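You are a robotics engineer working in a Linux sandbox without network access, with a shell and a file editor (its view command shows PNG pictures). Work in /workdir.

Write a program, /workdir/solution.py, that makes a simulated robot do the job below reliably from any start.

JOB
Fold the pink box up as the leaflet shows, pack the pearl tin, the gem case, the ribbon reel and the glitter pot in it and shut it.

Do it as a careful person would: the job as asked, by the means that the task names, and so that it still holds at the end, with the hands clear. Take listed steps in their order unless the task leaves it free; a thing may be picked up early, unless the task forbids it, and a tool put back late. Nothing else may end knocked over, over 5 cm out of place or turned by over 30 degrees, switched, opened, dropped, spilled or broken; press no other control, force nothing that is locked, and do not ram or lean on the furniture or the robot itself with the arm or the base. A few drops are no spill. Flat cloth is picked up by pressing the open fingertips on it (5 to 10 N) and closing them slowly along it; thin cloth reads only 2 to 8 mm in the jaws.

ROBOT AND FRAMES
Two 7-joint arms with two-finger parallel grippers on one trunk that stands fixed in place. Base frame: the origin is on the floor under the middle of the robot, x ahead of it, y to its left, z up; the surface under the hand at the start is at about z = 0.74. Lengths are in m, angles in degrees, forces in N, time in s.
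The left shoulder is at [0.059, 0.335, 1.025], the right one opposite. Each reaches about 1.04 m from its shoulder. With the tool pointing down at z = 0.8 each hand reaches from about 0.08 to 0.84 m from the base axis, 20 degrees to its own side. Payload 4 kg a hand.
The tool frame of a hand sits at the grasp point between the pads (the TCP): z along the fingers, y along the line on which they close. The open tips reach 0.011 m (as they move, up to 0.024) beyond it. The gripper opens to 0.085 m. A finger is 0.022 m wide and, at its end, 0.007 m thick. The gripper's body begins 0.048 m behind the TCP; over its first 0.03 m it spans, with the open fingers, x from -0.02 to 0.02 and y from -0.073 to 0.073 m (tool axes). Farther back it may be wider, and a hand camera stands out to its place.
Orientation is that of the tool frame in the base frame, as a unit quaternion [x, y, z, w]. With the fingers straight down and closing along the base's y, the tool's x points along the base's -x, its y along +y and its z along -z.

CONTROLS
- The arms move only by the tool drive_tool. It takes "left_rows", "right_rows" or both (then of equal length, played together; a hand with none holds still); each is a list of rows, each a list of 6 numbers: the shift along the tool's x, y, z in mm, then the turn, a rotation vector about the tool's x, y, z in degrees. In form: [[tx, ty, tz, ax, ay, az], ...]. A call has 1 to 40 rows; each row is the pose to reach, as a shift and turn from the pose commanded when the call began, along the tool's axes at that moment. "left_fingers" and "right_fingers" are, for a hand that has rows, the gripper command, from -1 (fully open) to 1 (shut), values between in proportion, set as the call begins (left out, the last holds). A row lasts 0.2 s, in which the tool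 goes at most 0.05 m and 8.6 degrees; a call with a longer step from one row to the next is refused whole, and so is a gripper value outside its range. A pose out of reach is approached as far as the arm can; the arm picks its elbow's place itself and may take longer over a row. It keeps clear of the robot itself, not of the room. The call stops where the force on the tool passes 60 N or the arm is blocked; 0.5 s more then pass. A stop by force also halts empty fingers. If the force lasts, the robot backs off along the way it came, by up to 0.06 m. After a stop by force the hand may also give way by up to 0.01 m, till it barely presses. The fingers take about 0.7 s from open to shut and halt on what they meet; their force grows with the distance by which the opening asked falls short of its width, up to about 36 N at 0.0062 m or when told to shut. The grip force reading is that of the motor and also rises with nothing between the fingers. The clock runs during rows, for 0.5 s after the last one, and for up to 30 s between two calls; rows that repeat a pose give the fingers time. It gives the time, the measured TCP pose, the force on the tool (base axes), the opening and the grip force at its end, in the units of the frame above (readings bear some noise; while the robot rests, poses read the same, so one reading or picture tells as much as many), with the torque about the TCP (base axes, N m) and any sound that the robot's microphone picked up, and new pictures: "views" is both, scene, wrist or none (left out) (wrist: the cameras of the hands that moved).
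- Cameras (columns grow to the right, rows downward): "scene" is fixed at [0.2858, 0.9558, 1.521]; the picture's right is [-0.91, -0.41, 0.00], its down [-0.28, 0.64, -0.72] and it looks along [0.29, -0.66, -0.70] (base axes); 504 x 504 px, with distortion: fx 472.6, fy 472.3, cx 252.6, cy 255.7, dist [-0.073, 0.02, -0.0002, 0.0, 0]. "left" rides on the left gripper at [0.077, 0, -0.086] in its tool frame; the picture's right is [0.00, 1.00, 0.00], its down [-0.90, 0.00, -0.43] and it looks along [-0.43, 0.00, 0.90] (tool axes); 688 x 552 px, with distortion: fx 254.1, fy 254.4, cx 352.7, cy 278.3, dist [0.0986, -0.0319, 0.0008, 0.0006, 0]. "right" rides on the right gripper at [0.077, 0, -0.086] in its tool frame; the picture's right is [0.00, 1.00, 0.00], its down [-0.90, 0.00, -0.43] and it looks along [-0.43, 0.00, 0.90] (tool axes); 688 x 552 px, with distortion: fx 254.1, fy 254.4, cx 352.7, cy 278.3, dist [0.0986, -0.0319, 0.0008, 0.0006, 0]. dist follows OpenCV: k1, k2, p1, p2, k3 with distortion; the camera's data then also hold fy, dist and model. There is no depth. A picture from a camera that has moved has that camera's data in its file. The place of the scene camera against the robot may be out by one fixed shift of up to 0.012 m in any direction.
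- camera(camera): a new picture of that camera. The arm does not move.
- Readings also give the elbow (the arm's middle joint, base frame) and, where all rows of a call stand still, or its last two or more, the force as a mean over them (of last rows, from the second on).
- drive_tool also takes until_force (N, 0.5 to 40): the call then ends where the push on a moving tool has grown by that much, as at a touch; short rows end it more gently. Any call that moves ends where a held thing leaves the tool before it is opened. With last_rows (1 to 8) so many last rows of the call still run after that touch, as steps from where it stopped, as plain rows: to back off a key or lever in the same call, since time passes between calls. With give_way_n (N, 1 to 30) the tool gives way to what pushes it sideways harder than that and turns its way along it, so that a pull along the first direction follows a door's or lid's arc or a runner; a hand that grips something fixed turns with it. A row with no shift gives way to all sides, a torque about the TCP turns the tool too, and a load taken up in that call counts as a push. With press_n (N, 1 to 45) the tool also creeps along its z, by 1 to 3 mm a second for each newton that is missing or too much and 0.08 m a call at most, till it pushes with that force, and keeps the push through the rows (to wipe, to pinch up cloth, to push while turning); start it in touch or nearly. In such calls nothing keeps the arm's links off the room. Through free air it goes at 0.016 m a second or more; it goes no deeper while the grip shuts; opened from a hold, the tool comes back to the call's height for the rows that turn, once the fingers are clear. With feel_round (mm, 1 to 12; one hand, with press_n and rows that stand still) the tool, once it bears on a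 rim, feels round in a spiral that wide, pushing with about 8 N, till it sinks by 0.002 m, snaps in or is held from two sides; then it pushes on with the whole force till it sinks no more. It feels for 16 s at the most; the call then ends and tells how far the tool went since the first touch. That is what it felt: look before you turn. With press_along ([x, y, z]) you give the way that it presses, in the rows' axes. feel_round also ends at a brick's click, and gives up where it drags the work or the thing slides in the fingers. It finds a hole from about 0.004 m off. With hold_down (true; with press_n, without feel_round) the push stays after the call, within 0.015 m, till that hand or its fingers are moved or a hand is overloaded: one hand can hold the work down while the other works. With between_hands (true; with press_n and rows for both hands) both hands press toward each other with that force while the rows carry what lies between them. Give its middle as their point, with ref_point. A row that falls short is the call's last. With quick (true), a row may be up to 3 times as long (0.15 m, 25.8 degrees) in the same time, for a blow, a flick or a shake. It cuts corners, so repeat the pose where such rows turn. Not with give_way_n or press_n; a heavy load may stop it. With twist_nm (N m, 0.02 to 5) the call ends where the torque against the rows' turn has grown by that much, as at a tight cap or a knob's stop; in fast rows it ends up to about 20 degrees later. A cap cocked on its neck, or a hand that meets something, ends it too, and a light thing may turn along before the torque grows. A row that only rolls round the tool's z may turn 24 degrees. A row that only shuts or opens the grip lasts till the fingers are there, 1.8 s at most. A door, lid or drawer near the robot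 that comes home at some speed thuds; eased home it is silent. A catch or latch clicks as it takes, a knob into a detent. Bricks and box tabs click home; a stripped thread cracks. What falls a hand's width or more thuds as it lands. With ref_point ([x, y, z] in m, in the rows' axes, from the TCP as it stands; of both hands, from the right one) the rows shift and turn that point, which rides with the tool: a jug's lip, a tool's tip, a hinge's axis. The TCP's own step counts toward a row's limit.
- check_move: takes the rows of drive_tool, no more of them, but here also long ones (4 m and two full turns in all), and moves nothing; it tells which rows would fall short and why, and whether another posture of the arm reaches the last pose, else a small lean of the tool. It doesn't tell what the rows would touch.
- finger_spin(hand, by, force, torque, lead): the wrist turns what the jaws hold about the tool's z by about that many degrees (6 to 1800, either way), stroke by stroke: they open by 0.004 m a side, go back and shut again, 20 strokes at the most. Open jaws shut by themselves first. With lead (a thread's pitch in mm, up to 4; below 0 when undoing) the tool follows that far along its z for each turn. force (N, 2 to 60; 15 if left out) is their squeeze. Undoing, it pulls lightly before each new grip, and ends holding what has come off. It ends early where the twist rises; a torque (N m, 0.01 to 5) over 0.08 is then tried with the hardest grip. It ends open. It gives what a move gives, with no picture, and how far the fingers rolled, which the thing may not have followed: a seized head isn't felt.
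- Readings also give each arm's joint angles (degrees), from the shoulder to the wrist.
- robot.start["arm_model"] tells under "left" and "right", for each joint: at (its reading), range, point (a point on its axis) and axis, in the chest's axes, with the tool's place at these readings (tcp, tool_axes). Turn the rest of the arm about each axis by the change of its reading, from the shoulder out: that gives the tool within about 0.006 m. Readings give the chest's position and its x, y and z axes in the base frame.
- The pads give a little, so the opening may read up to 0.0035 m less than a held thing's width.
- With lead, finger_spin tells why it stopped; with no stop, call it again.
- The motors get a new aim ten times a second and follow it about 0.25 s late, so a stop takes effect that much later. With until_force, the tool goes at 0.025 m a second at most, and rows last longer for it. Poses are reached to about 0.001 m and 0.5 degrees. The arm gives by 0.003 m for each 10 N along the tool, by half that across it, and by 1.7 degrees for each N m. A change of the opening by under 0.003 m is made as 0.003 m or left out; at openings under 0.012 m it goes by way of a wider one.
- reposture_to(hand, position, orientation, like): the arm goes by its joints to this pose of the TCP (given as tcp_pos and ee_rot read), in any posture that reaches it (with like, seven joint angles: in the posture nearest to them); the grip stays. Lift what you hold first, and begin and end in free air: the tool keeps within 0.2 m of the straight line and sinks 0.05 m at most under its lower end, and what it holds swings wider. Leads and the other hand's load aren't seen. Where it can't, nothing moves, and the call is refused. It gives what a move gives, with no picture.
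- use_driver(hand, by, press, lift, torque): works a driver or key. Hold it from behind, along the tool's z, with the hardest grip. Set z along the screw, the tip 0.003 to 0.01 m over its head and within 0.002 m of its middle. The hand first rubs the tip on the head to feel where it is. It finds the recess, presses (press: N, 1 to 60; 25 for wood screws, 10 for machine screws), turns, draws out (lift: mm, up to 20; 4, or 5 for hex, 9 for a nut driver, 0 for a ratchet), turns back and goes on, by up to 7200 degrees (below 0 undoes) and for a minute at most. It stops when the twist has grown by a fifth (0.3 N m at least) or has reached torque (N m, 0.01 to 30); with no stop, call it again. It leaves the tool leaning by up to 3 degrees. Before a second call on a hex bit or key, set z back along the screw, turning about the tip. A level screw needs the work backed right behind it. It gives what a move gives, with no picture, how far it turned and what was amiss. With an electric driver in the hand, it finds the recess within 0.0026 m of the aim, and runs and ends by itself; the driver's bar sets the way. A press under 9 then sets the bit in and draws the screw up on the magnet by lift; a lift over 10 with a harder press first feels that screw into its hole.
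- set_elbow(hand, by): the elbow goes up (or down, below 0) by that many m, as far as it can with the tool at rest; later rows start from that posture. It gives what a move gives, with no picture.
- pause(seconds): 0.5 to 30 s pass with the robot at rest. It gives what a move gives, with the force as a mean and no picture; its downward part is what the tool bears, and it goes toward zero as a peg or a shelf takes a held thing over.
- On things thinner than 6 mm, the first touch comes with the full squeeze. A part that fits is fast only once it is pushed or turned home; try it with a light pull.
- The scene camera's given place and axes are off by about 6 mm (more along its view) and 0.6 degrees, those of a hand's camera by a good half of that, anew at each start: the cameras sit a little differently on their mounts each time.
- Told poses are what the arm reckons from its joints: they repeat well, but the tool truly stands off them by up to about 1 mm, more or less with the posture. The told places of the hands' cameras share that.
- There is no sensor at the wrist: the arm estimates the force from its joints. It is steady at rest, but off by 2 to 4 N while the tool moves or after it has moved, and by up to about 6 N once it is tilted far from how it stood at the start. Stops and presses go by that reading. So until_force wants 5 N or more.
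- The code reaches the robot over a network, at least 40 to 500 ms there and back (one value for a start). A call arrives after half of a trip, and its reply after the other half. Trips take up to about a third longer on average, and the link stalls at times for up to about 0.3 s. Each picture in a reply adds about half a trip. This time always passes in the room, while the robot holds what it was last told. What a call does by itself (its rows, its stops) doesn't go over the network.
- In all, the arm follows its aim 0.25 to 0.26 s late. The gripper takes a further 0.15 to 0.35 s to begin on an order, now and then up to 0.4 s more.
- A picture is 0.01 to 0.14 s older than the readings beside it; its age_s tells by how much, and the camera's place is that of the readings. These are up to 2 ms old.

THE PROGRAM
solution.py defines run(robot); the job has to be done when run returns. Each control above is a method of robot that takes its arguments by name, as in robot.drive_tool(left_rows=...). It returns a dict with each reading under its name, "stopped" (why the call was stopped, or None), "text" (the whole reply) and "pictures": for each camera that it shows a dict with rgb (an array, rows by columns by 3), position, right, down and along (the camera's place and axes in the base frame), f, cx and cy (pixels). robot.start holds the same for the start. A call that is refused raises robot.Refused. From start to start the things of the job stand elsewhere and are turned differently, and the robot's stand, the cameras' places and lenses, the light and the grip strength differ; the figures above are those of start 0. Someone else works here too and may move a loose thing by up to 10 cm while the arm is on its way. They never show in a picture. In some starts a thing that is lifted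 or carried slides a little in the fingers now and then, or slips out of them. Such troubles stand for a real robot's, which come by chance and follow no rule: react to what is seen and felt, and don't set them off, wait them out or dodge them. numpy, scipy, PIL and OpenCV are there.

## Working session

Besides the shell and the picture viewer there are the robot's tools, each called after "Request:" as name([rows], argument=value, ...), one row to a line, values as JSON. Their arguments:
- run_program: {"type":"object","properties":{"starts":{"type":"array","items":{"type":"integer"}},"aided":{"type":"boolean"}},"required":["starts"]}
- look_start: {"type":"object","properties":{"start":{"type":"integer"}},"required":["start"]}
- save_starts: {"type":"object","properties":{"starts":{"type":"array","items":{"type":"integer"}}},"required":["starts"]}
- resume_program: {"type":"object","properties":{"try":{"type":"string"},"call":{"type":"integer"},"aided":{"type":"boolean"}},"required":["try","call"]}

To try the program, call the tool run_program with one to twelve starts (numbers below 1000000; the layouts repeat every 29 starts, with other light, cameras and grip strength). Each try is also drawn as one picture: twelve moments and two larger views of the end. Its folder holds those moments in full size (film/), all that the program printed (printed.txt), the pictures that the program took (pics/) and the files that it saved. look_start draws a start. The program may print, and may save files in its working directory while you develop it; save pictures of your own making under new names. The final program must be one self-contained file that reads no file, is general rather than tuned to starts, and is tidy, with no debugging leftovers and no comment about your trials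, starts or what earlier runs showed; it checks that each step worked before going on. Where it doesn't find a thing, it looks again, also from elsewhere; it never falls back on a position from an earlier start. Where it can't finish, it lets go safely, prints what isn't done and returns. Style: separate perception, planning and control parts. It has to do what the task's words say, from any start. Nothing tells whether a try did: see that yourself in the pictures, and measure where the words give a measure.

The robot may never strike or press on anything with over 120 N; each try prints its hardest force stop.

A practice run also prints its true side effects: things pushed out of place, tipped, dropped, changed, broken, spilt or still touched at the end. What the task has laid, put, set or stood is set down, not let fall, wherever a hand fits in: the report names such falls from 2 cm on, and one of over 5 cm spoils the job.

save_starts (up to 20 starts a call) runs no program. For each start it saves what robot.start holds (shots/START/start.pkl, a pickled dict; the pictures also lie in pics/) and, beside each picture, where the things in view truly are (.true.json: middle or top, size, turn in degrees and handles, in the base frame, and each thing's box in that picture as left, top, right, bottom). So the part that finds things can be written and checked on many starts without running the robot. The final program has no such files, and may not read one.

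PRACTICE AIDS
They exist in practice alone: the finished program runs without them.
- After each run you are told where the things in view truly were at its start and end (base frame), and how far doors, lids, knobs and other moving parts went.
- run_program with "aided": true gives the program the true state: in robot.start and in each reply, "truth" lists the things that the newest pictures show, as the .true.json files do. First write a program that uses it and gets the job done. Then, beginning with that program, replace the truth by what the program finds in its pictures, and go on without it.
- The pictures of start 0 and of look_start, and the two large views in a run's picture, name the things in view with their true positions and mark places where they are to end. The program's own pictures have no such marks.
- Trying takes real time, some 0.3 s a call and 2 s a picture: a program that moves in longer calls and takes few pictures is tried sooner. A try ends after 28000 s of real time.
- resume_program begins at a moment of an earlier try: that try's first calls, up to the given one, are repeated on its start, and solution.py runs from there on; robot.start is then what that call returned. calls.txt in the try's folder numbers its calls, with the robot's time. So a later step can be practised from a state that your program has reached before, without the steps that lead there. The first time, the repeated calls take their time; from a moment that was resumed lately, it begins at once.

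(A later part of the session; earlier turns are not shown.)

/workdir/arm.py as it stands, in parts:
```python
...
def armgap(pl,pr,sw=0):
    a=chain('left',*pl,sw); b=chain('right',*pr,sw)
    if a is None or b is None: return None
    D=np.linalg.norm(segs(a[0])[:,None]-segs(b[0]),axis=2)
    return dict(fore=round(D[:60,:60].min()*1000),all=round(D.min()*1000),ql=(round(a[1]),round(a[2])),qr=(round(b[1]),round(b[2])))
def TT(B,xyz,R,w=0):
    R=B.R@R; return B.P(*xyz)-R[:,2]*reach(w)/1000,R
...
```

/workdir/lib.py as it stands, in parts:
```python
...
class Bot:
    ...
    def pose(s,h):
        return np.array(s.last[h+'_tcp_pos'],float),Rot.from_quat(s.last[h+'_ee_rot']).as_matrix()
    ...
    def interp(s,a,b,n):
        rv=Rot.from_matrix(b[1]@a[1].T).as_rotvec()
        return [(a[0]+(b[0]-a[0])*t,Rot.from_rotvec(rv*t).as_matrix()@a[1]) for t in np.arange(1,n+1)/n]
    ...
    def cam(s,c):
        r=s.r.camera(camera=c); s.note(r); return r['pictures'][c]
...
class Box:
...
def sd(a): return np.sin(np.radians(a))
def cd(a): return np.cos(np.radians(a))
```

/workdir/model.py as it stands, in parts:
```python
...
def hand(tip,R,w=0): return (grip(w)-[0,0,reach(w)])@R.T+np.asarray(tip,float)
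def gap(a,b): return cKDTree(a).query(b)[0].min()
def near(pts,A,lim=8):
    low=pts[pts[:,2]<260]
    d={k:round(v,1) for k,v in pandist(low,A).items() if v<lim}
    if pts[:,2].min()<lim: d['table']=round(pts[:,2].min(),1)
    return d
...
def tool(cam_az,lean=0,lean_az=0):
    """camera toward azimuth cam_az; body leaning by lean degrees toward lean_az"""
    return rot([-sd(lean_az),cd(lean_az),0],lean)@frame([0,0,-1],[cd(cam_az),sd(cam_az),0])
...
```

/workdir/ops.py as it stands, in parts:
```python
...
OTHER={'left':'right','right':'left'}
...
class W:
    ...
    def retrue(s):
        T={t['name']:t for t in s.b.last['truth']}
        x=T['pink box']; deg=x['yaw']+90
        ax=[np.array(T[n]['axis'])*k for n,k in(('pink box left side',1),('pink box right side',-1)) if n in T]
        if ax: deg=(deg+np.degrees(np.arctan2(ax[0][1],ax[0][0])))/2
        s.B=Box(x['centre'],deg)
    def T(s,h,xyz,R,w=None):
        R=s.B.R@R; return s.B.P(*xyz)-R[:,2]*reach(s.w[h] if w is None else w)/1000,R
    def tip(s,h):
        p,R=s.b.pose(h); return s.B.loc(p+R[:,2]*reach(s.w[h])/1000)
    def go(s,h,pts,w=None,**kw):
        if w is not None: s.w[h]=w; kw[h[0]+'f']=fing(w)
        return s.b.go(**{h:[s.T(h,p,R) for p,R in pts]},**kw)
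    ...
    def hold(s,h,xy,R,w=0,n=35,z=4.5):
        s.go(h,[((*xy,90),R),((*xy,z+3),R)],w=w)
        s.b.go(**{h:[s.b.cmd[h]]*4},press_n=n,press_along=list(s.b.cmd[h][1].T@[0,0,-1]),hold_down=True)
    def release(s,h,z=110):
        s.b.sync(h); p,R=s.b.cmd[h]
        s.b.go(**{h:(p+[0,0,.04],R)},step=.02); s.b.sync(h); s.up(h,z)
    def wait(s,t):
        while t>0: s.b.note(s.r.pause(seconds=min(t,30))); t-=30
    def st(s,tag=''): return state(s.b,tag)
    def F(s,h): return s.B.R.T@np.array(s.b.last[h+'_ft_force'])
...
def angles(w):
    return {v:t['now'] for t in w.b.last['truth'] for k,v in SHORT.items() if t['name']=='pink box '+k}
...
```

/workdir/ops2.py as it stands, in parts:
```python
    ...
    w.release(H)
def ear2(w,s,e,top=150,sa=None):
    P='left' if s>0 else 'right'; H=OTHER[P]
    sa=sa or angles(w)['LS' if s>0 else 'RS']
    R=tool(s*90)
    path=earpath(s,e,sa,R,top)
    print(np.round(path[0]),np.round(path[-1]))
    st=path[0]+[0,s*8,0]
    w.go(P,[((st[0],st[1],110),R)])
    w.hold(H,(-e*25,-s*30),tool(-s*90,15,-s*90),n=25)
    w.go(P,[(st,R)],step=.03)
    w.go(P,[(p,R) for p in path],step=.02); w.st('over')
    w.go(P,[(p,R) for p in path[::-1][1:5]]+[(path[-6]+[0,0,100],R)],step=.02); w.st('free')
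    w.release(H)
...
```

Request:
resume_program(try="035_start9", call=82, aided=true)

```text
start 9: the program ran to its end; ended at 195 s after 12 calls; force stops 0; side effects: none; picture: runs/036_start9/film.png
truly, at the start (base frame, m): pink box middle [0.382, 0.194, 0.741], turned -94.0 degrees; pearl tin middle [0.371, -0.152, 0.754], turned 153.0 degrees; pink box inside top [0.383, 0.194, 0.743], turned -94.0 degrees; gem case middle [0.296, -0.114, 0.754], turned 153.0 degrees; ribbon reel middle [0.409, -0.078, 0.754], turned 153.0 degrees; glitter pot middle [0.335, -0.039, 0.754], turned 153.0 degrees; pink box back wall middle [0.477, 0.187, 0.741], turned to -0.0 degrees (shut 90.0, open 0.0); pink box left back ear middle [0.484, 0.298, 0.741], turned to 0.0 degrees (shut 90.0, open 0.0); pink box lid middle [0.567, 0.181, 0.741], turned to 0.0 degrees (shut 90.0, open 0.0); pink box left lid wing middle [0.577, 0.281, 0.741], turned to 0.0 degrees (shut 90.0, open 0.0); pink box left side middle [0.389, 0.304, 0.741], turned to 0.0 degrees (shut 90.0, open 0.0); pink box right back ear middle [0.469, 0.077, 0.741], turned to 0.0 degrees (shut 90.0, open 0.0); pink box right lid wing middle [0.564, 0.081, 0.741], turned to 0.0 degrees (shut 90.0, open 0.0); pink box lid flap middle [0.653, 0.175, 0.741], turned to 0.0 degrees (shut 90.0, open 0.0); pink box right side middle [0.374, 0.083, 0.741], turned to 0.0 degrees (shut 90.0, open 0.0); supplies tray middle [0.353, -0.096, 0.745], turned 153.0 degrees
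truly, at the end (base frame, m): pink box middle [0.448, 0.169, 0.742], turned -94.0 degrees; pearl tin middle [0.371, -0.152, 0.754], turned 153.0 degrees; pink box inside top [0.449, 0.169, 0.743], turned -94.0 degrees; gem case middle [0.296, -0.114, 0.754], turned 153.0 degrees; ribbon reel middle [0.409, -0.078, 0.754], turned 153.0 degrees; glitter pot middle [0.335, -0.039, 0.754], turned 153.0 degrees; pink box wall top middle [0.379, 0.174, 0.79], turned to 88.6 degrees (shut 90.0, open 0.0); pink box inner wall middle [0.383, 0.173, 0.766], turned to 90.5 degrees (shut 90.0, open 0.0); pink box front wall middle [0.376, 0.174, 0.766], turned to 89.4 degrees (shut 90.0, open 0.0); pink box right front ear middle [0.375, 0.116, 0.766], turned to 89.6 degrees (shut 90.0, open 0.0); pink box left front ear middle [0.383, 0.231, 0.766], turned to 89.6 degrees (shut 90.0, open 0.0); pink box left side middle [0.454, 0.255, 0.766], turned to 89.2 degrees (shut 90.0, open 0.0); pink box right side middle [0.441, 0.082, 0.766], turned to 89.2 degrees (shut 90.0, open 0.0); pink box left back ear middle [0.549, 0.254, 0.765], turned to -10.4 degrees (shut 90.0, open 0.0); pink box back wall middle [0.543, 0.162, 0.742], turned to -0.1 degrees (shut 90.0, open 0.0); pink box right back ear middle [0.536, 0.071, 0.765], turned to -8.9 degrees (shut 90.0, open 0.0)
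truly, parts that move: pink box back wall turns from 90 (shut) to 0 (open) degrees: -0 at the start, -0.5 to 0.3 on the way, -0.1 at the end; pink box left back ear turns from 90 (shut) to 0 (open) degrees: 0 at the start, -10.4 to 0 on the way, -10.4 at the end; pink box lid turns from 90 (shut) to 0 (open) degrees: 0 at the start, 0 to 0 on the way, 0 at the end; pink box left lid wing turns from 90 (shut) to 0 (open) degrees: 0 at the start, 0 to 0 on the way, 0 at the end; pink box left side turns from 90 (shut) to 0 (open) degrees: 0 at the start, 0 to 91.8 on the way, 89.2 at the end; pink box right back ear turns from 90 (shut) to 0 (open) degrees: 0 at the start, -8.9 to 0 on the way, -8.9 at the end; pink box right lid wing turns from 90 (shut) to 0 (open) degrees: 0 at the start, 0 to 0 on the way, 0 at the end; pink box lid flap turns from 90 (shut) to 0 (open) degrees: 0 at the start, 0 to 0 on the way, 0 at the end
rel FW=90 WT=61 IW=119 LS=88 RS=88 LFE=90 RFE=90 F [-1 -2 11] tip [-67   7  34] 9.1
gap 30.133526397695427
press FW=90 WT=80 IW=100 LS=89 RS=89 LFE=90 RFE=90 F [ 0  4 29] tip [-65  60  57] 0.0 heard: click, click
22 FW=90 WT=88 IW=93 LS=89 RS=89 LFE=90 RFE=90 F [ 0 -1  0] tip [-72   4  16] 22.4
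[-64.9983  59.7964  56.5272] [ 0.6916  2.1382 28.9   ]
0 FW=90 WT=88 IW=92 LS=89 RS=89 LFE=90 RFE=90 F [3 1 2] tip [-68   4  16] 9.6
[-65.6517  59.5647  56.6277] [-0.558   3.0755 30.1   ]
16 FW=90 WT=89 IW=92 LS=89 RS=89 LFE=90 RFE=90 F [ 3 -2  1] tip [-71   4  16] 16.4
[-65.4153  59.5019  56.6087] [ 0.0617  2.7067 29.3   ]
0 FW=90 WT=89 IW=91 LS=89 RS=89 LFE=90 RFE=90 F [6 3 0] tip [-69   4  16] 9.6
[-65.7465  59.4597  56.5277] [-0.8576  3.0601 29.1   ]
open FW=90 WT=89 IW=91 LS=89 RS=89 LFE=90 RFE=90 F [ 0 -2 -2] tip [-71   5  93] 40.3
free FW=89 WT=89 IW=90 LS=89 RS=89 LFE=90 RFE=90 F [-1  0 -3] tip [-71   5  92] 40.3
```

```bash
cd /workdir; cat >> ops2.py <<'E'
def carry(w,c,deg):
    P='right'; R=tool(-90,10,270)
    w.go(P,[((-68.2,-40,100),tool(a,10,270)) for a in(90,0,-90)],w=40)
    w.go(P,[((-68.2,0,70),R),((-68.2,0,20),R)],step=.03)
    w.go(P,[((-68.2,0,20),R)]*3,w=0); w.B=Box(c,deg)
    w.go(P,[((-68.2,0,20),R)],step=.015)
    w.go(P,[((-68.2,0,20),R)]*3+[((-68.2,0,110),R)],w=40); w.retrue()
    w.go(P,[((0,-80,120),R)],w=0); w.st('carried')
def foldflat2(w,P,hinge,az,L,top,r=27,dwell=0):
    o=np.array([cd(az),sd(az),0]); h=np.array([*hinge,0.]); R=tool(az)
    pt=lambda u,z:(h+o*(u+11)+[0,0,z],R)
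    w.go(P,[pt(L+8,15),pt(L+6,-.6)],step=.03)
    def arc(a):
        d=np.interp(a,[0,20,65],[9,8,3])
        return pt(L*cd(a)-d,-.6+(L-np.interp(a,[0,20,65],[6,5,4]))*sd(a))
    w.go(P,[arc(0)],step=.005); print('edge',round((w.tip(P)-h)@o-11-L,1),np.round(w.F(P)))
    w.go(P,[arc(a) for a in range(5,41,5)],step=.01); w.st('lift')
    over=lambda a:pt(r*cd(a)-2*sd(a),1.5+r*sd(a)+.5*cd(a))
    A=list(range(100,top,10))+[top]
    w.go(P,[arc(a) for a in range(45,66,5)]+[pt(3,r+4)]+[over(a) for a in A],step=.01); w.st('over')
    w.wait(dwell)
    w.go(P,[over(a) for a in A[::-1][1:]]+[pt(12,r+4),pt(18,110)],step=.03); w.st('free')
def wing(w,s,top=170,dwell=0):
    P='left' if s>0 else 'right'; H=OTHER[P]
    w.go(P,[((200,s*145,110),tool(s*90))])
    w.hold(H,(200,-s*25),tool(-s*90,15,-s*90))
    foldflat2(w,P,(200,s*82),s*90,40,top,dwell=dwell)
    w.release(H)
def flap(w,top=178,dwell=20):
    w.go('left',[((250,60,120),tool(45)),((311,0,110),tool(0))])
    w.hold('right',(145,0),tool(-90,20,215))
    foldflat2(w,'left',(252.7,0),0,39.3,top,dwell=dwell)
    w.release('right')
E
cat > solution.py <<'E'
import sys; sys.path.insert(0,'/workdir')
from ops2 import *
def run(robot):
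    w=W(robot); w.retrue()
    w.go('left',[((0,120,120),tool(90))])
    carry(w,(.39,.14),-8)
    ear2(w,1,1,165,89); w.retrue(); ear2(w,-1,1,165,89); w.retrue()
    wing(w,1); w.retrue(); wing(w,-1); w.retrue(); flap(w); w.b.cam('left'); w.b.cam('scene')
E
python - <<'E'
import sys; sys.path.insert(0,'/workdir')
from arm import *; from model import *
B=Box((.39,.14),-8)
for X in(311,236):
  for hp,l,a in((145,20,215),(145,20,240)):
    print(X,armgap(TT(B,(X,0,5),tool(0)),TT(B,(hp,0,4),tool(-90,l,a))),gap(hand((X,0,5),tool(0)),hand((hp,0,4),tool(-90,l,a))),near(hand((hp,0,4),tool(-90,l,a)),dict(LS=90,RS=90,LBE=90,RBE=90,LW=95,RW=95)))
for s in(1,-1):
    a=TT(B,(200,s*66,5),tool(s*90)); b=TT(B,(200,-s*25,4),tool(-s*90,15,-s*90))
    print(armgap(*((a,b) if s>0 else (b,a))), armgap(*((TT(B,(200,s*141,0),tool(s*90)),b) if s>0 else (b,TT(B,(200,s*141,0),tool(s*90))))))
E
tail -2 runs/036_start9/calls.txt
```

```text
311 {'fore': 159, 'all': 159, 'ql': (43, 69), 'qr': (84, 26)} 80.97817183208902 {'LID': -1.5, 'table': np.float64(0.4)}
311 {'fore': 170, 'all': 170, 'ql': (43, 69), 'qr': (85, 24)} 71.66223459577776 {'LID': -1.5, 'table': np.float64(-0.2)}
236 {'fore': 154, 'all': 141, 'ql': (68, 55), 'qr': (84, 26)} 19.52836507971046 {'LID': -1.5, 'table': np.float64(0.4)}
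236 {'fore': 157, 'all': 129, 'ql': (68, 55), 'qr': (85, 24)} 14.856159577706823 {'LID': -1.5, 'table': np.float64(-0.2)}
{'fore': 161, 'all': 134, 'ql': (81, 48), 'qr': (67, 46)} {'fore': 236, 'all': 208, 'ql': (83, 46), 'qr': (67, 46)}
{'fore': 161, 'all': 134, 'ql': (82, 47), 'qr': (57, 62)} {'fore': 236, 'all': 208, 'ql': (82, 47), 'qr': (72, 52)}
93 194.3 s drive_tool
94 194.6 s camera
```

Request:
resume_program(try="036_start9", call=93, aided=true)

```text
start 9: the program ran to its end; ended at 333 s after 57 calls; force stops 0; side effects: none; picture: runs/037_start9/film.png
truly, at the start (base frame, m): pink box middle [0.382, 0.194, 0.741], turned -94.0 degrees; pearl tin middle [0.371, -0.152, 0.754], turned 153.0 degrees; pink box inside top [0.383, 0.194, 0.743], turned -94.0 degrees; gem case middle [0.296, -0.114, 0.754], turned 153.0 degrees; ribbon reel middle [0.409, -0.078, 0.754], turned 153.0 degrees; glitter pot middle [0.335, -0.039, 0.754], turned 153.0 degrees; pink box back wall middle [0.477, 0.187, 0.741], turned to -0.0 degrees (shut 90.0, open 0.0); pink box left back ear middle [0.484, 0.298, 0.741], turned to 0.0 degrees (shut 90.0, open 0.0); pink box lid middle [0.567, 0.181, 0.741], turned to 0.0 degrees (shut 90.0, open 0.0); pink box left lid wing middle [0.577, 0.281, 0.741], turned to 0.0 degrees (shut 90.0, open 0.0); pink box left side middle [0.389, 0.304, 0.741], turned to 0.0 degrees (shut 90.0, open 0.0); pink box right back ear middle [0.469, 0.077, 0.741], turned to 0.0 degrees (shut 90.0, open 0.0); pink box right lid wing middle [0.564, 0.081, 0.741], turned to 0.0 degrees (shut 90.0, open 0.0); pink box lid flap middle [0.653, 0.175, 0.741], turned to 0.0 degrees (shut 90.0, open 0.0); pink box right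 side middle [0.374, 0.083, 0.741], turned to 0.0 degrees (shut 90.0, open 0.0); supplies tray middle [0.353, -0.096, 0.745], turned 153.0 degrees
truly, at the end (base frame, m): pink box middle [0.392, 0.143, 0.742], turned -98.0 degrees; pearl tin middle [0.371, -0.152, 0.754], turned 153.0 degrees; pink box inside top [0.394, 0.143, 0.743], turned -98.0 degrees; gem case middle [0.296, -0.114, 0.754], turned 153.0 degrees; ribbon reel middle [0.409, -0.078, 0.754], turned 153.0 degrees; glitter pot middle [0.335, -0.039, 0.754], turned 153.0 degrees; pink box lid flap middle [0.662, 0.106, 0.743], turned to 4.3 degrees (shut 90.0, open 0.0); pink box right back ear middle [0.456, 0.075, 0.765], turned to 81.9 degrees (shut 90.0, open 0.0); pink box back wall middle [0.487, 0.13, 0.742], turned to -0.0 degrees (shut 90.0, open 0.0); pink box lid middle [0.577, 0.118, 0.742], turned to 0.0 degrees (shut 90.0, open 0.0); pink box left back ear middle [0.473, 0.192, 0.765], turned to 80.6 degrees (shut 90.0, open 0.0); pink box right lid wing middle [0.568, 0.035, 0.76], turned to 88.0 degrees (shut 90.0, open 0.0); pink box left lid wing middle [0.591, 0.199, 0.76], turned to 89.3 degrees (shut 90.0, open 0.0); pink box right side middle [0.381, 0.058, 0.766], turned to 91.4 degrees (shut 90.0, open 0.0); pink box left side middle [0.404, 0.229, 0.766], turned to 91.4 degrees (shut 90.0, open 0.0); pink box wall top middle [0.325, 0.153, 0.79], turned to 86.9 degrees (shut 90.0, open 0.0)
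truly, parts that move: pink box back wall turns from 90 (shut) to 0 (open) degrees: -0 at the start, -0.5 to 0.3 on the way, -0 at the end; pink box left back ear turns from 90 (shut) to 0 (open) degrees: 0 at the start, -10.4 to 158 on the way, 80.6 at the end; pink box lid turns from 90 (shut) to 0 (open) degrees: 0 at the start, -0.3 to 0.2 on the way, 0 at the end; pink box left lid wing turns from 90 (shut) to 0 (open) degrees: 0 at the start, 0 to 172 on the way, 89.3 at the end; pink box left side turns from 90 (shut) to 0 (open) degrees: 0 at the start, 0 to 91.6 on the way, 91.4 at the end; pink box right back ear turns from 90 (shut) to 0 (open) degrees: 0 at the start, -8.9 to 160 on the way, 81.9 at the end; pink box right lid wing turns from 90 (shut) to 0 (open) degrees: 0 at the start, 0 to 170.2 on the way, 88 at the end; pink box lid flap turns from 90 (shut) to 0 (open) degrees: 0 at the start, 0 to 7.7 on the way, 4.3 at the end
## carried FW=89 LS=89 RS=89 WT=87 IW=92 RFE=90 LBE=-10 RBE=-9 ([0.389, 0.14], -8.0, 0) F [0 2 0] [-1 -1 -1]
[108. 108.   7.] [34. 58.  7.]
## over FW=89 LS=92 RS=89 WT=87 IW=92 RFE=90 LBE=158 RBE=-9 ([0.389, 0.141], -8.0, 0) F [-1  0  0] [-4 -7 25]
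## free FW=89 LS=92 RS=89 WT=87 IW=92 RFE=90 LBE=81 RBE=-9 ([0.389, 0.141], -8.0, 0) F [-1  1  0] [-5 -7 24]
[ 108. -108.    7.] [ 34. -58.   7.]
## over FW=89 LS=92 RS=92 WT=87 IW=92 RFE=90 LBE=81 RBE=160 ([0.389, 0.14], -8.0, 0) F [-2  3 25] [ 0  0 -2]
## free FW=89 LS=92 RS=92 WT=87 IW=92 RFE=90 LBE=81 RBE=82 ([0.389, 0.14], -8.0, 0) F [-3  3 25] [ 0 -1 -1]
edge 1.8 [-1. 14.  2.]
## lift LS=92 RS=92 IW=92 LBE=81 RBE=82 LW=35 ([0.391, 0.142], -8.0, 0) F [ 1 13  4] [-10  -9  33]
## over LS=92 RS=92 IW=92 LBE=81 RBE=82 LW=172 ([0.391, 0.142], -8.0, 0) F [-1  5  5] [-10  -9  34]
## free LS=92 RS=92 IW=92 LBE=81 RBE=82 LW=89 ([0.391, 0.142], -8.0, 0) F [-3  0  0] [-10  -9  34]
t=264.0 right p=[0.5832 0.083  0.7818] err=[ -1.6  -1.4 -25.8] aerr=0.6 F=[-0.3, -2.5, -0.3] w=0.0 q=[  29   57   -8   68   -7   46 -126]
edge -0.1 [ -3. -13.   4.]
## lift LS=92 RS=92 LBE=81 RBE=82 LW=89 RW=27 ([0.392, 0.142], -8.0, 0) F [-11   6  35] [ -2 -13   1]
## over LS=92 RS=92 RFE=90 LBE=81 RBE=82 LW=89 RW=170 ([0.392, 0.142], -8.0, 0) F [-11   6  35] [ 0 -2  3]
## free LS=92 RS=92 IW=92 LBE=81 RBE=82 LW=89 RW=88 ([0.392, 0.142], -8.0, 0) F [-11   5  35] [ 0 -1 -2]
t=285.7 left p=[0.5943 0.1436 0.7866] err=[ -1.5  -0.2 -21.3] aerr=0.5 F=[-0.8, 1.3, 0.1] w=0.0 q=[ 15  50   8  82 -27  51 -75]
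edge 0.6 [13. -0.  0.]
## lift LS=92 RS=92 IW=92 LBE=81 RBE=82 LW=89 RW=88 FL=4 ([0.393, 0.144], -8.0, 0) F [-1  1  1] [-8 -9 34]
## over LS=92 RS=92 IW=92 LBE=81 RBE=82 LW=89 RW=88 FL=4 ([0.393, 0.144], -8.0, 0) F [0 1 3] [-8 -9 34]
## free LS=91 RS=91 IW=92 LBE=81 RBE=82 LW=89 RW=88 FL=4 ([0.394, 0.145], -8.0, 0) F [-1  2  1] [-8 -8 34]
t=330.7 right p=[0.5286 0.1178 0.7825] err=[ -1.9  -3.3 -24.3] aerr=1.1 F=[0.7, -0.8, -1.5] w=0.0 q=[  50   50    6   84    5   27 -150]
```

```bash
cd /workdir; tail -16 runs/037_start9/calls.txt | tr '\n' ';'; cat > solution.py <<'E'
import sys; sys.path.insert(0,'/workdir')
from ops2 import *
def run(robot):
    w=W(robot); w.retrue(); P='left'; L=39.3
    o=np.array([1.,0,0]); h=np.array([252.7,0,0]); R=tool(0)
    pt=lambda u,z:(h+o*(u+11)+[0,0,z],R)
    def show(t):
        a=angles(w); p=w.tip(P); Rr=w.B.R.T@w.b.pose(P)[1]
        print(t,'FL',a.get('FL'),'LID',a.get('LID'),'u %.1f z %.1f'%(p[0]-263.7,p[2]),'edge z %.1f'%(L*sd(a['FL'])),'F',np.round(w.F(P),1),'tilt %.1f'%np.degrees(Rr[0,2]))
    w.go(P,[pt(L+8,15),pt(L+6,-.6)],step=.03); show('down')
    w.go(P,[pt(L-9,-.6)],step=.005); show('in')
    for z in(1,2.5,4,6,8,11,14):
        w.go(P,[pt(L-9,z)]); show(z)
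    w.b.cam('left')
E
```

```text
135 284.5 s drive_tool;136 285.7 s drive_tool;137 287.2 s drive_tool;138 290.4 s drive_tool;139 293.3 s drive_tool;140 294.9 s drive_tool;141 296.8 s drive_tool;142 298.2 s drive_tool;143 301.3 s drive_tool;144 305.5 s drive_tool;145 326.3 s pause;146 329.5 s drive_tool;147 330.7 s drive_tool;148 332.1 s drive_tool;149 332.4 s camera;150 332.8 s camera;
```

Request:
resume_program(try="037_start9", call=140, aided=true)

```text
start 9: the program ran to its end; ended at 306 s after 10 calls; force stops 0; side effects: kit box lid is still touched; kit box flap is still touched; picture: runs/038_start9/film.png
truly, at the start (base frame, m): pink box middle [0.382, 0.194, 0.741], turned -94.0 degrees; pearl tin middle [0.371, -0.152, 0.754], turned 153.0 degrees; pink box inside top [0.383, 0.194, 0.743], turned -94.0 degrees; gem case middle [0.296, -0.114, 0.754], turned 153.0 degrees; ribbon reel middle [0.409, -0.078, 0.754], turned 153.0 degrees; glitter pot middle [0.335, -0.039, 0.754], turned 153.0 degrees; pink box back wall middle [0.477, 0.187, 0.741], turned to -0.0 degrees (shut 90.0, open 0.0); pink box left back ear middle [0.484, 0.298, 0.741], turned to 0.0 degrees (shut 90.0, open 0.0); pink box lid middle [0.567, 0.181, 0.741], turned to 0.0 degrees (shut 90.0, open 0.0); pink box left lid wing middle [0.577, 0.281, 0.741], turned to 0.0 degrees (shut 90.0, open 0.0); pink box left side middle [0.389, 0.304, 0.741], turned to 0.0 degrees (shut 90.0, open 0.0); pink box right back ear middle [0.469, 0.077, 0.741], turned to 0.0 degrees (shut 90.0, open 0.0); pink box right lid wing middle [0.564, 0.081, 0.741], turned to 0.0 degrees (shut 90.0, open 0.0); pink box lid flap middle [0.653, 0.175, 0.741], turned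 to 0.0 degrees (shut 90.0, open 0.0); pink box right side middle [0.374, 0.083, 0.741], turned to 0.0 degrees (shut 90.0, open 0.0); supplies tray middle [0.353, -0.096, 0.745], turned 153.0 degrees
truly, at the end (base frame, m): pink box middle [0.393, 0.144, 0.742], turned -98.0 degrees; pearl tin middle [0.371, -0.152, 0.754], turned 153.0 degrees; pink box inside top [0.395, 0.143, 0.743], turned -98.0 degrees; gem case middle [0.296, -0.114, 0.754], turned 153.0 degrees; ribbon reel middle [0.409, -0.078, 0.754], turned 153.0 degrees; glitter pot middle [0.335, -0.039, 0.754], turned 153.0 degrees; pink box lid flap middle [0.662, 0.107, 0.749], turned to 21.1 degrees (shut 90.0, open 0.0); pink box back wall middle [0.488, 0.131, 0.741], turned to -0.2 degrees (shut 90.0, open 0.0); pink box lid middle [0.578, 0.119, 0.741], turned to 0.2 degrees (shut 90.0, open 0.0); pink box right back ear middle [0.457, 0.075, 0.765], turned to 82.0 degrees (shut 90.0, open 0.0); pink box left back ear middle [0.473, 0.193, 0.765], turned to 80.7 degrees (shut 90.0, open 0.0); pink box right lid wing middle [0.57, 0.036, 0.759], turned to 88.0 degrees (shut 90.0, open 0.0); pink box left lid wing middle [0.592, 0.2, 0.76], turned to 89.4 degrees (shut 90.0, open 0.0); pink box right side middle [0.382, 0.059, 0.766], turned to 91.5 degrees (shut 90.0, open 0.0); pink box left side middle [0.405, 0.229, 0.766], turned to 91.5 degrees (shut 90.0, open 0.0); pink box wall top middle [0.325, 0.153, 0.79], turned to 86.9 degrees (shut 90.0, open 0.0)
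truly, parts that move: pink box back wall turns from 90 (shut) to 0 (open) degrees: -0 at the start, -0.2 to 0.1 on the way, -0.2 at the end; pink box left back ear turns from 90 (shut) to 0 (open) degrees: 0 at the start, -10.4 to 158 on the way, 80.7 at the end; pink box lid turns from 90 (shut) to 0 (open) degrees: 0 at the start, -0.1 to 0.2 on the way, 0.2 at the end; pink box left lid wing turns from 90 (shut) to 0 (open) degrees: 0 at the start, 0 to 172 on the way, 89.4 at the end; pink box left side turns from 90 (shut) to 0 (open) degrees: 0 at the start, 0 to 91.6 on the way, 91.5 at the end; pink box right back ear turns from 90 (shut) to 0 (open) degrees: 0 at the start, -8.9 to 160 on the way, 82 at the end; pink box right lid wing turns from 90 (shut) to 0 (open) degrees: 0 at the start, 0 to 170.2 on the way, 88 at the end; pink box lid flap turns from 90 (shut) to 0 (open) degrees: 0 at the start, 0 to 21.1 on the way, 21.1 at the end
down FL 0.3 LID 0.2 u 46.1 z -0.2 edge z 0.2 F [-1.7 -0.3  4.9] tilt 0.3
in FL 2.6 LID 0.2 u 40.2 z 1.7 edge z 1.8 F [14.3  0.4  0.6] tilt 1.9
1 FL 4.2 LID 0.2 u 40.0 z 2.6 edge z 2.9 F [14.1 -0.4  0.2] tilt 1.6
2.5 FL 6.2 LID 0.2 u 39.7 z 4.2 edge z 4.2 F [13.6 -0.2 -0.1] tilt 1.6
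4 FL 8.4 LID 0.2 u 39.3 z 5.6 edge z 5.7 F [13.1  0.5 -0.1] tilt 1.6
6 FL 10.3 LID 0.2 u 39.0 z 7.0 edge z 7.0 F [12.3  1.2 -1.3] tilt 1.6
8 FL 13.0 LID 0.2 u 38.7 z 8.6 edge z 8.8 F [12.3  1.7 -0.2] tilt 1.5
11 FL 16.6 LID 0.2 u 38.3 z 11.2 edge z 11.2 F [11.8  1.6 -0.4] tilt 1.5
14 FL 20.8 LID 0.2 u 37.2 z 14.2 edge z 14.0 F [11.2  0.9  0.7] tilt 1.3
```

```bash
cd /workdir; cat >> ops2.py <<'E'
def foldflat3(w,P,hinge,az,L,top,r=27,dwell=0):
    o=np.array([cd(az),sd(az),0]); h=np.array([*hinge,0.]); R=tool(az)
    pt=lambda u,z:(h+o*(u+11)+[0,0,z],R)
    w.go(P,[pt(L+8,15),pt(L+6,-2)],step=.03)
    def arc(a):
        d=np.interp(a,[0,20,65],[9,8,3])
        return pt(L*cd(a)-d,-1.5+(L-np.interp(a,[0,20,65],[4,4,3]))*sd(a))
    w.go(P,[pt(L-9,-2)],step=.005); print('edge',round((w.tip(P)-h)@o-11-L,1),np.round(w.F(P)))
    w.go(P,[pt(L-9,z) for z in np.arange(-1,9,1.5)]+[pt(L+5,7),pt(L+5,-2)]); w.st('one')
    w.go(P,[pt(L-2,-2),pt(L-9,-2)]+[arc(a) for a in (2,4,7,10,13,16,20,25,30,35,40)],step=.005); w.st('lift')
    over=lambda a:pt(r*cd(a)-2*sd(a),1.5+r*sd(a)+.5*cd(a))
    A=list(range(100,top,10))+[top]
    w.go(P,[arc(a) for a in range(45,66,5)]+[pt(3,r+4)]+[over(a) for a in A],step=.01); w.st('over')
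    w.wait(dwell)
    w.go(P,[over(a) for a in A[::-1][1:]]+[pt(12,r+4),pt(18,110)],step=.03); w.st('free')
def tophold(w,n=25):
    R=tool(180,12,200)
    w.go('right',[((-20,-80,130),tool(-90)),((-50,-80,130),tool(0)),((-70,-70,130),tool(90)),((-77,-45,110),R)])
    w.hold('right',(-77,-45),R,n=n,z=52)
def lidlift(w):
    P='left'; R=tool(0); L=182.7
    pt=lambda u,z:((71.5+u+11,0,z),R)
    arc=lambda a,d:pt(L*cd(a)-d,-1.5+(L-2)*sd(a))
    w.go(P,[pt(L+10,70),pt(L+8,15),pt(L+6,-2)],step=.03)
    w.go(P,[pt(L-7,-2)],step=.005); print('edge',round(w.tip(P)[0]-82.5-L,1),np.round(w.F(P)))
    w.go(P,[arc(a,7) for a in(.5,1,2,3,5,7,9)]+[pt(L+4,24),pt(L+6,-2)],step=.008); w.st('one')
    w.go(P,[pt(L-7,-2)]+[arc(a,6) for a in(.5,1,2,4,7,10,14,18,22,26,30,35,40,45,50)],step=.012); w.st('lift')
    back=lambda a,r:pt(r*cd(a)+1.5*sd(a),1.5+r*sd(a))
    w.go(P,[arc(56,3),arc(62,2),back(70,172),back(78,162),back(85,156),back(90,153)],step=.02); w.st('up')
def shut(w):
    P='left'; R=tool(0); r=104
    on=lambda a,d=0:((71.5+r*cd(90+a)+1.5*cd(a)+11-1,30,49.5+r*sd(90+a)+1.5*sd(a)-d),R)
    for a in(20,40,55,65,72,78,84,90):
        w.go(P,[on(b) for b in np.linspace(a-(20 if a<45 else 6),a,4)[1:]],step=.012); lid(w,a)
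        if np.linalg.norm(w.F(P))>20: break
    w.go(P,[on(a,4)]); lid(w,'press')
    w.b.cam('scene')
    w.go(P,[on(a,-30),on(a,-150)],step=.01); lid(w,'free'); w.release('right',200); lid(w,'free')
def lid(w,t,P='left'):
    A=angles(w); L=w.b.last
    print(t,' '.join(f"{k}={A[k]:.0f}" for k in ('BW','LID','FL','LW','RW','LBE','RBE') if k in A),'F',np.round(w.F(P)).astype(int),'tip',np.round(w.tip(P)).astype(int),*[l for l in L['text'].split(chr(10)) if 'hear' in l])
E
cat > solution.py <<'E'
import sys; sys.path.insert(0,'/workdir')
from ops2 import *
def run(robot):
    w=W(robot); w.retrue()
    foldflat3(w,'left',(252.7,0),0,39.3,178,dwell=20); w.release('right'); w.retrue()
    tophold(w); lidlift(w); shut(w); w.b.cam('left'); w.b.cam('scene')
E
```

```text
(no output)
```

Request:
resume_program(try="037_start9", call=140, aided=true)

```text
start 9: the program ran to its end; ended at 386 s after 33 calls; force stops 0; side effects: none; picture: runs/039_start9/film.png
truly, at the start (base frame, m): pink box middle [0.382, 0.194, 0.741], turned -94.0 degrees; pearl tin middle [0.371, -0.152, 0.754], turned 153.0 degrees; pink box inside top [0.383, 0.194, 0.743], turned -94.0 degrees; gem case middle [0.296, -0.114, 0.754], turned 153.0 degrees; ribbon reel middle [0.409, -0.078, 0.754], turned 153.0 degrees; glitter pot middle [0.335, -0.039, 0.754], turned 153.0 degrees; pink box back wall middle [0.477, 0.187, 0.741], turned to -0.0 degrees (shut 90.0, open 0.0); pink box left back ear middle [0.484, 0.298, 0.741], turned to 0.0 degrees (shut 90.0, open 0.0); pink box lid middle [0.567, 0.181, 0.741], turned to 0.0 degrees (shut 90.0, open 0.0); pink box left lid wing middle [0.577, 0.281, 0.741], turned to 0.0 degrees (shut 90.0, open 0.0);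 pink box left side middle [0.389, 0.304, 0.741], turned to 0.0 degrees (shut 90.0, open 0.0); pink box right back ear middle [0.469, 0.077, 0.741], turned to 0.0 degrees (shut 90.0, open 0.0); pink box right lid wing middle [0.564, 0.081, 0.741], turned to 0.0 degrees (shut 90.0, open 0.0); pink box lid flap middle [0.653, 0.175, 0.741], turned to 0.0 degrees (shut 90.0, open 0.0); pink box right side middle [0.374, 0.083, 0.741], turned to 0.0 degrees (shut 90.0, open 0.0); supplies tray middle [0.353, -0.096, 0.745], turned 153.0 degrees
truly, at the end (base frame, m): pink box middle [0.392, 0.144, 0.742], turned -97.0 degrees; pearl tin middle [0.371, -0.152, 0.754], turned 153.0 degrees; pink box inside top [0.394, 0.143, 0.743], turned -97.0 degrees; gem case middle [0.296, -0.114, 0.754], turned 153.0 degrees; ribbon reel middle [0.409, -0.078, 0.754], turned 153.0 degrees; glitter pot middle [0.335, -0.039, 0.754], turned 153.0 degrees; pink box wall top middle [0.324, 0.152, 0.79], turned to 86.9 degrees (shut 90.0, open 0.0); pink box inner wall middle [0.328, 0.152, 0.766], turned to 92.2 degrees (shut 90.0, open 0.0); pink box front wall middle [0.321, 0.153, 0.766], turned to 89.4 degrees (shut 90.0, open 0.0); pink box left side middle [0.403, 0.229, 0.766], turned to 90.4 degrees (shut 90.0, open 0.0); pink box right side middle [0.381, 0.058, 0.766], turned to 90.7 degrees (shut 90.0, open 0.0); pink box left back ear middle [0.471, 0.194, 0.766], turned to 80.7 degrees (shut 90.0, open 0.0); pink box right back ear middle [0.456, 0.076, 0.766], turned to 82.0 degrees (shut 90.0, open 0.0); pink box back wall middle [0.487, 0.132, 0.742], turned to -1.0 degrees (shut 90.0, open 0.0); pink box left lid wing middle [0.586, 0.202, 0.771], turned to 89.3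 degrees (shut 90.0, open 0.0); pink box lid middle [0.576, 0.12, 0.752], turned to 10.2 degrees (shut 90.0, open 0.0)
truly, parts that move: pink box back wall turns from 90 (shut) to 0 (open) degrees: -0 at the start, -1 to -0 on the way, -1 at the end; pink box left back ear turns from 90 (shut) to 0 (open) degrees: 0 at the start, 0 to 80.8 on the way, 80.7 at the end; pink box lid turns from 90 (shut) to 0 (open) degrees: 0 at the start, 0 to 10.2 on the way, 10.2 at the end; pink box left lid wing turns from 90 (shut) to 0 (open) degrees: 0 at the start, 0 to 89.4 on the way, 89.3 at the end; pink box left side turns from 90 (shut) to 0 (open) degrees: 0 at the start, 0 to 91.5 on the way, 90.4 at the end; pink box right back ear turns from 90 (shut) to 0 (open) degrees: 0 at the start, 0 to 82 on the way, 82 at the end; pink box right lid wing turns from 90 (shut) to 0 (open) degrees: 0 at the start, 0 to 88 on the way, 87.9 at the end; pink box lid flap turns from 90 (shut) to 0 (open) degrees: 0 at the start, 0 to 172 on the way, 103.2 at the end
edge 0.8 [12. -1. -0.]
## one LS=92 RS=92 WT=87 LBE=81 RBE=82 LW=89 RW=88 ([0.393, 0.144], -8.0, 0) F [-1  1  4] [-10 -10  34]
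## lift LS=92 RS=92 WT=87 LBE=81 RBE=82 LW=89 RW=88 FL=39 ([0.393, 0.144], -8.0, 0) F [11 -1  5] [-10  -9  34]
## over LS=92 RS=92 WT=87 LBE=81 RBE=82 LW=89 RW=88 FL=172 ([0.393, 0.144], -8.0, 0) F [-1  2  9] [-9 -9 34]
## free LS=91 RS=91 WT=87 LBE=81 RBE=82 LW=89 RW=88 FL=104 ([0.394, 0.145], -8.0, 0) F [-1  0  0] [-8 -8 33]
t=334.6 right p=[0.5288 0.1172 0.7812] err=[ -1.5  -3.9 -25.5] aerr=1.1 F=[-1.0, -1.6, -1.8] w=0.0 q=[  50   50    6   84    5   27 -149]
edge -0.2 [ 7. -0.  5.]
## one FW=90 LS=91 RS=91 WT=87 RBE=82 LW=89 RW=88 FL=104 ([0.392, 0.144], -8.0, 0) F [-3  2  6] [-2 -7 25]
## lift FW=90 LS=90 RS=91 BW=-1 WT=87 RBE=82 LID=10 LW=89 RW=88 FL=103 ([0.392, 0.145], -8.0, 0) F [-1  2  1] [-2 -6 24]
## up FW=90 LS=90 RS=91 BW=-1 WT=87 LBE=81 RBE=82 LID=10 LW=89 RW=88 ([0.392, 0.145], -8.0, 0) F [1 2 1] [-2 -5 24]
20 BW=-1 LID=10 LW=89 LBE=81 RBE=82 F [-2  2  0] tip [ 48  30 146]
40 BW=-1 LID=10 LW=89 LBE=81 RBE=82 F [-1  1  1] tip [ 17  30 128]
55 BW=-1 LID=10 LW=89 LBE=81 RBE=82 F [-1  1  0] tip [ -2  30 108]
65 BW=-1 LID=10 LW=89 LBE=81 RBE=82 F [-2  0  1] tip [-11  30  92]
72 BW=-1 LID=10 LW=89 LBE=81 RBE=82 F [-2  0  1] tip [-16  30  81]
78 BW=-1 LID=10 LW=89 LBE=81 RBE=82 F [-2  1  0] tip [-19  30  70]
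84 BW=-1 LID=10 LW=89 LBE=81 RBE=82 F [-1  1  1] tip [-20  30  59]
90 BW=-1 LID=10 LW=89 LBE=81 RBE=82 F [-1  1  1] tip [-21  30  48]
press BW=-1 LID=10 LW=89 LBE=81 RBE=82 F [-1  1  0] tip [-21  30  45]
free BW=-1 LID=10 LW=89 RW=88 LBE=81 RBE=82 F [-2  1  1] tip [-22  30 199]
free BW=-1 LID=10 LW=89 RW=88 LBE=81 RBE=82 F [-1  1  1] tip [-22  30 199]
```

```bash
cd /workdir; python - <<'E'
s=open('ops2.py').read()
s=s.replace("def ear2(w,s,e,top=150,sa=None):","def ear2(w,s,e,top=150,sa=None,dwell=0):")
s=s.replace("    w.go(P,[(p,R) for p in path],step=.02); w.st('over')\n","    w.go(P,[(p,R) for p in path],step=.02); w.st('over'); w.wait(dwell)\n")
open('ops2.py','w').write(s)
E
cat > solution.py <<'E'
import sys; sys.path.insert(0,'/workdir')
from ops2 import *
def run(robot):
    w=W(robot); w.retrue()
    foldflat3(w,'left',(252.7,0),0,39.3,178,dwell=20); w.release('right'); w.retrue()
    w.go('right',[((60,-80,120),tool(-90))]); w.go('left',[((150,110,120),tool(90))])
    ear2(w,1,1,170,90,15); w.retrue(); ear2(w,-1,1,170,90,15); w.retrue()
    w.go('left',[((150,40,130),tool(45)),((270,0,110),tool(0))])
    tophold(w); lidlift(w); shut(w); w.b.cam('left'); w.b.cam('scene')
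E
```

```text
(no output)
```

Request:
resume_program(try="037_start9", call=140, aided=true)

```text
start 9: the program ran to its end; ended at 457 s after 54 calls; force stops 0; side effects: none; picture: runs/040_start9/film.png
truly, at the start (base frame, m): pink box middle [0.382, 0.194, 0.741], turned -94.0 degrees; pearl tin middle [0.371, -0.152, 0.754], turned 153.0 degrees; pink box inside top [0.383, 0.194, 0.743], turned -94.0 degrees; gem case middle [0.296, -0.114, 0.754], turned 153.0 degrees; ribbon reel middle [0.409, -0.078, 0.754], turned 153.0 degrees; glitter pot middle [0.335, -0.039, 0.754], turned 153.0 degrees; pink box back wall middle [0.477, 0.187, 0.741], turned to -0.0 degrees (shut 90.0, open 0.0); pink box left back ear middle [0.484, 0.298, 0.741], turned to 0.0 degrees (shut 90.0, open 0.0); pink box lid middle [0.567, 0.181, 0.741], turned to 0.0 degrees (shut 90.0, open 0.0); pink box left lid wing middle [0.577, 0.281, 0.741], turned to 0.0 degrees (shut 90.0, open 0.0); pink box left side middle [0.389, 0.304, 0.741], turned to 0.0 degrees (shut 90.0, open 0.0); pink box right back ear middle [0.469, 0.077, 0.741], turned to 0.0 degrees (shut 90.0, open 0.0); pink box right lid wing middle [0.564, 0.081, 0.741], turned to 0.0 degrees (shut 90.0, open 0.0); pink box lid flap middle [0.653, 0.175, 0.741], turned to 0.0 degrees (shut 90.0, open 0.0); pink box right side middle [0.374, 0.083, 0.741], turned to 0.0 degrees (shut 90.0, open 0.0); supplies tray middle [0.353, -0.096, 0.745], turned 153.0 degrees
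truly, at the end (base frame, m): pink box middle [0.391, 0.146, 0.741], turned -97.0 degrees; pearl tin middle [0.371, -0.152, 0.754], turned 153.0 degrees; pink box inside top [0.393, 0.145, 0.743], turned -97.0 degrees; gem case middle [0.296, -0.114, 0.754], turned 153.0 degrees; ribbon reel middle [0.409, -0.078, 0.754], turned 153.0 degrees; glitter pot middle [0.335, -0.039, 0.754], turned 153.0 degrees; pink box wall top middle [0.323, 0.154, 0.79], turned to 86.8 degrees (shut 90.0, open 0.0); pink box inner wall middle [0.327, 0.154, 0.766], turned to 92.3 degrees (shut 90.0, open 0.0); pink box front wall middle [0.32, 0.154, 0.766], turned to 89.4 degrees (shut 90.0, open 0.0); pink box left side middle [0.402, 0.231, 0.766], turned to 91.4 degrees (shut 90.0, open 0.0); pink box right side middle [0.381, 0.06, 0.766], turned to 91.5 degrees (shut 90.0, open 0.0); pink box left back ear middle [0.464, 0.196, 0.765], turned to 95.5 degrees (shut 90.0, open 0.0); pink box right back ear middle [0.449, 0.079, 0.765], turned to 96.9 degrees (shut 90.0, open 0.0); pink box back wall middle [0.486, 0.134, 0.743], turned to 4.2 degrees (shut 90.0, open 0.0); pink box left lid wing middle [0.583, 0.205, 0.778], turned to 89.3 degrees (shut 90.0, open 0.0); pink box lid middle [0.574, 0.123, 0.76], turned to 8.9 degrees (shut 90.0, open 0.0)
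truly, parts that move: pink box back wall turns from 90 (shut) to 0 (open) degrees: -0 at the start, -0.2 to 24.2 on the way, 4.2 at the end; pink box left back ear turns from 90 (shut) to 0 (open) degrees: 0 at the start, 0 to 160.9 on the way, 95.5 at the end; pink box lid turns from 90 (shut) to 0 (open) degrees: 0 at the start, 0 to 33.2 on the way, 8.9 at the end; pink box left lid wing turns from 90 (shut) to 0 (open) degrees: 0 at the start, 0 to 89.4 on the way, 89.3 at the end; pink box left side turns from 90 (shut) to 0 (open) degrees: 0 at the start, 0 to 91.6 on the way, 91.4 at the end; pink box right back ear turns from 90 (shut) to 0 (open) degrees: 0 at the start, 0 to 161.8 on the way, 96.9 at the end; pink box right lid wing turns from 90 (shut) to 0 (open) degrees: 0 at the start, 0 to 88 on the way, 87.9 at the end; pink box lid flap turns from 90 (shut) to 0 (open) degrees: 0 at the start, 0 to 172 on the way, 103.6 at the end
edge 0.8 [12. -1. -0.]
## one LS=92 RS=92 WT=87 LBE=81 RBE=82 LW=89 RW=88 ([0.393, 0.144], -8.0, 0) F [-1  1  4] [-10 -10  34]
## lift LS=92 RS=92 WT=87 LBE=81 RBE=82 LW=89 RW=88 FL=39 ([0.393, 0.144], -8.0, 0) F [11 -1  5] [-10  -9  34]
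## over LS=92 RS=92 WT=87 LBE=81 RBE=82 LW=89 RW=88 FL=172 ([0.393, 0.144], -8.0, 0) F [-1  2  9] [-9 -9 34]
## free LS=91 RS=91 WT=87 LBE=81 RBE=82 LW=89 RW=88 FL=104 ([0.394, 0.145], -8.0, 0) F [-1  0  0] [-8 -8 33]
t=334.6 right p=[0.5284 0.1177 0.7809] err=[ -1.9  -3.4 -25.8] aerr=1.1 F=[-0.1, -1.6, -1.3] w=0.0 q=[  50   50    6   84    5   27 -150]
[108. 108.   7.] [32. 60.  7.]
## over FW=89 LS=92 RS=91 WT=87 LBE=161 RBE=82 LW=89 ([0.393, 0.144], -8.0, 0) F [-2  0  1] [-4 -7 25]
## free FW=89 LS=92 RS=91 WT=87 LBE=96 RBE=82 LW=89 RW=88 ([0.393, 0.145], -8.0, 0) F [-2  2 -1] [-3 -6 24]
[ 108. -108.    7.] [ 32. -60.   7.]
## over FW=89 LS=92 RS=92 WT=87 LBE=96 RBE=162 RW=88 ([0.393, 0.144], -8.0, 0) F [-4  2 25] [ 1  0 -2]
## free FW=89 LS=92 RS=92 WT=87 LBE=96 RBE=97 LW=89 RW=88 ([0.393, 0.144], -8.0, 0) F [-3  1 24] [-1 -3 -2]
edge -2.0 [8. 2. 2.]
## one FW=90 LS=92 RS=92 WT=87 RBE=97 LW=89 RW=88 FL=104 ([0.392, 0.146], -8.0, 0) F [-2  0  6] [-3 -7 24]
## lift FW=90 LS=91 RS=92 BW=24 WT=87 RBE=97 LID=33 LW=89 RW=88 FL=104 ([0.392, 0.147], -8.0, 1) F [0 0 0] [-5 -7 26]
## up FW=90 LS=91 RS=92 BW=4 WT=87 LBE=96 RBE=97 LID=9 LW=89 RW=88 ([0.392, 0.147], -8.0, 0) F [-1  2  2] [-5 -6 25]
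20 BW=4 LID=9 LW=89 RW=88 LBE=96 RBE=97 F [-1  1  1] tip [ 47  29 147]
40 BW=4 LID=9 LW=89 LBE=96 RBE=97 F [0 1 2] tip [ 15  30 130]
55 BW=4 LID=9 LW=89 LBE=96 RBE=97 F [-1  1  2] tip [ -3  30 111]
65 BW=4 LID=9 LW=89 LBE=96 RBE=97 F [0 1 2] tip [-13  29  95]
72 BW=4 LID=9 LW=89 LBE=96 RBE=97 F [-1  1  2] tip [-17  30  84]
78 BW=4 LID=9 LW=89 LBE=96 RBE=97 F [-1  1  3] tip [-20  29  73]
84 BW=4 LID=9 LW=89 LBE=96 RBE=97 F [-1  0  3] tip [-23  30  62]
90 BW=4 LID=9 LW=89 LBE=96 RBE=97 F [-1  2  2] tip [-24  29  51]
press BW=4 LID=9 LW=89 LBE=96 RBE=97 F [-2  2  1] tip [-24  29  47]
free BW=4 LID=9 LW=89 RW=88 LBE=96 RBE=97 F [-2  0  0] tip [-23  29 202]
free BW=4 LID=9 LW=89 RW=88 LBE=96 RBE=97 F [-2  0  1] tip [-23  29 201]
```

```bash
cd /workdir; cat >> ops2.py <<'E'
def lidlift(w):
    P='left'; R=tool(0); L=181.2
    pt=lambda u,z:((71.5+u+11,0,z),R)
    w.go(P,[pt(L+10,70),pt(L+8,15),pt(L+6,-2)],step=.03)
    w.go(P,[pt(L-6,-2)],step=.005); dx=w.tip(P)[0]-82.5-L; print('edge',round(dx,1),np.round(w.F(P))); w.B.o=w.B.P(dx,0,0)
    arc=lambda a,d,m=1.5:pt(L*cd(a)-d,-m+L*sd(a))
    w.go(P,[arc(a,np.interp(a,[0,2,6],[6,6,4])) for a in(.5,1,2,3,5,7,10,13,16,19,22)],step=.012); lid(w,'one')
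    w.go(P,[arc(16,3),arc(10,2),arc(6,0),pt(L+6,14),pt(L+6,-1)],step=.012); lid(w,'free')
    w.go(P,[pt(L-5,-1)]+[arc(a,4,9) for a in(5,8,12,16,20,25,30)],step=.012); lid(w,'30')
    w.go(P,[arc(a,4,9) for a in(35,40,45)],step=.012); lid(w,'45')
    back=lambda a,r:pt(r*cd(a)+1.5*sd(a),1.5+r*sd(a))
    w.go(P,[arc(52,4,13),arc(60,4,18),back(70,160),back(78,156),back(85,153),back(90,153)],step=.02); lid(w,'up')
E
cat > solution.py <<'E'
import sys; sys.path.insert(0,'/workdir')
from ops2 import *
def run(robot):
    w=W(robot); w.retrue()
    lidlift(w); shut(w); w.b.cam('left'); w.b.cam('scene')
E
tail -28 runs/040_start9/calls.txt | tr '\n' ';'
```

```text
167 401.1 s drive_tool;168 402.3 s drive_tool;169 403.6 s drive_tool;170 406.8 s drive_tool;171 412.6 s drive_tool;172 416.2 s drive_tool;173 417.4 s drive_tool;174 418.9 s drive_tool;175 420.7 s drive_tool;176 422.1 s drive_tool;177 425.5 s drive_tool;178 431.5 s drive_tool;179 434.1 s drive_tool;180 436.3 s drive_tool;181 438.4 s drive_tool;182 440.0 s drive_tool;183 441.4 s drive_tool;184 442.8 s drive_tool;185 444.9 s drive_tool;186 446.3 s drive_tool;187 447.7 s drive_tool;188 448.6 s drive_tool;189 449.0 s camera;190 453.1 s drive_tool;191 454.4 s drive_tool;192 456.1 s drive_tool;193 456.4 s camera;194 456.9 s camera;
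```

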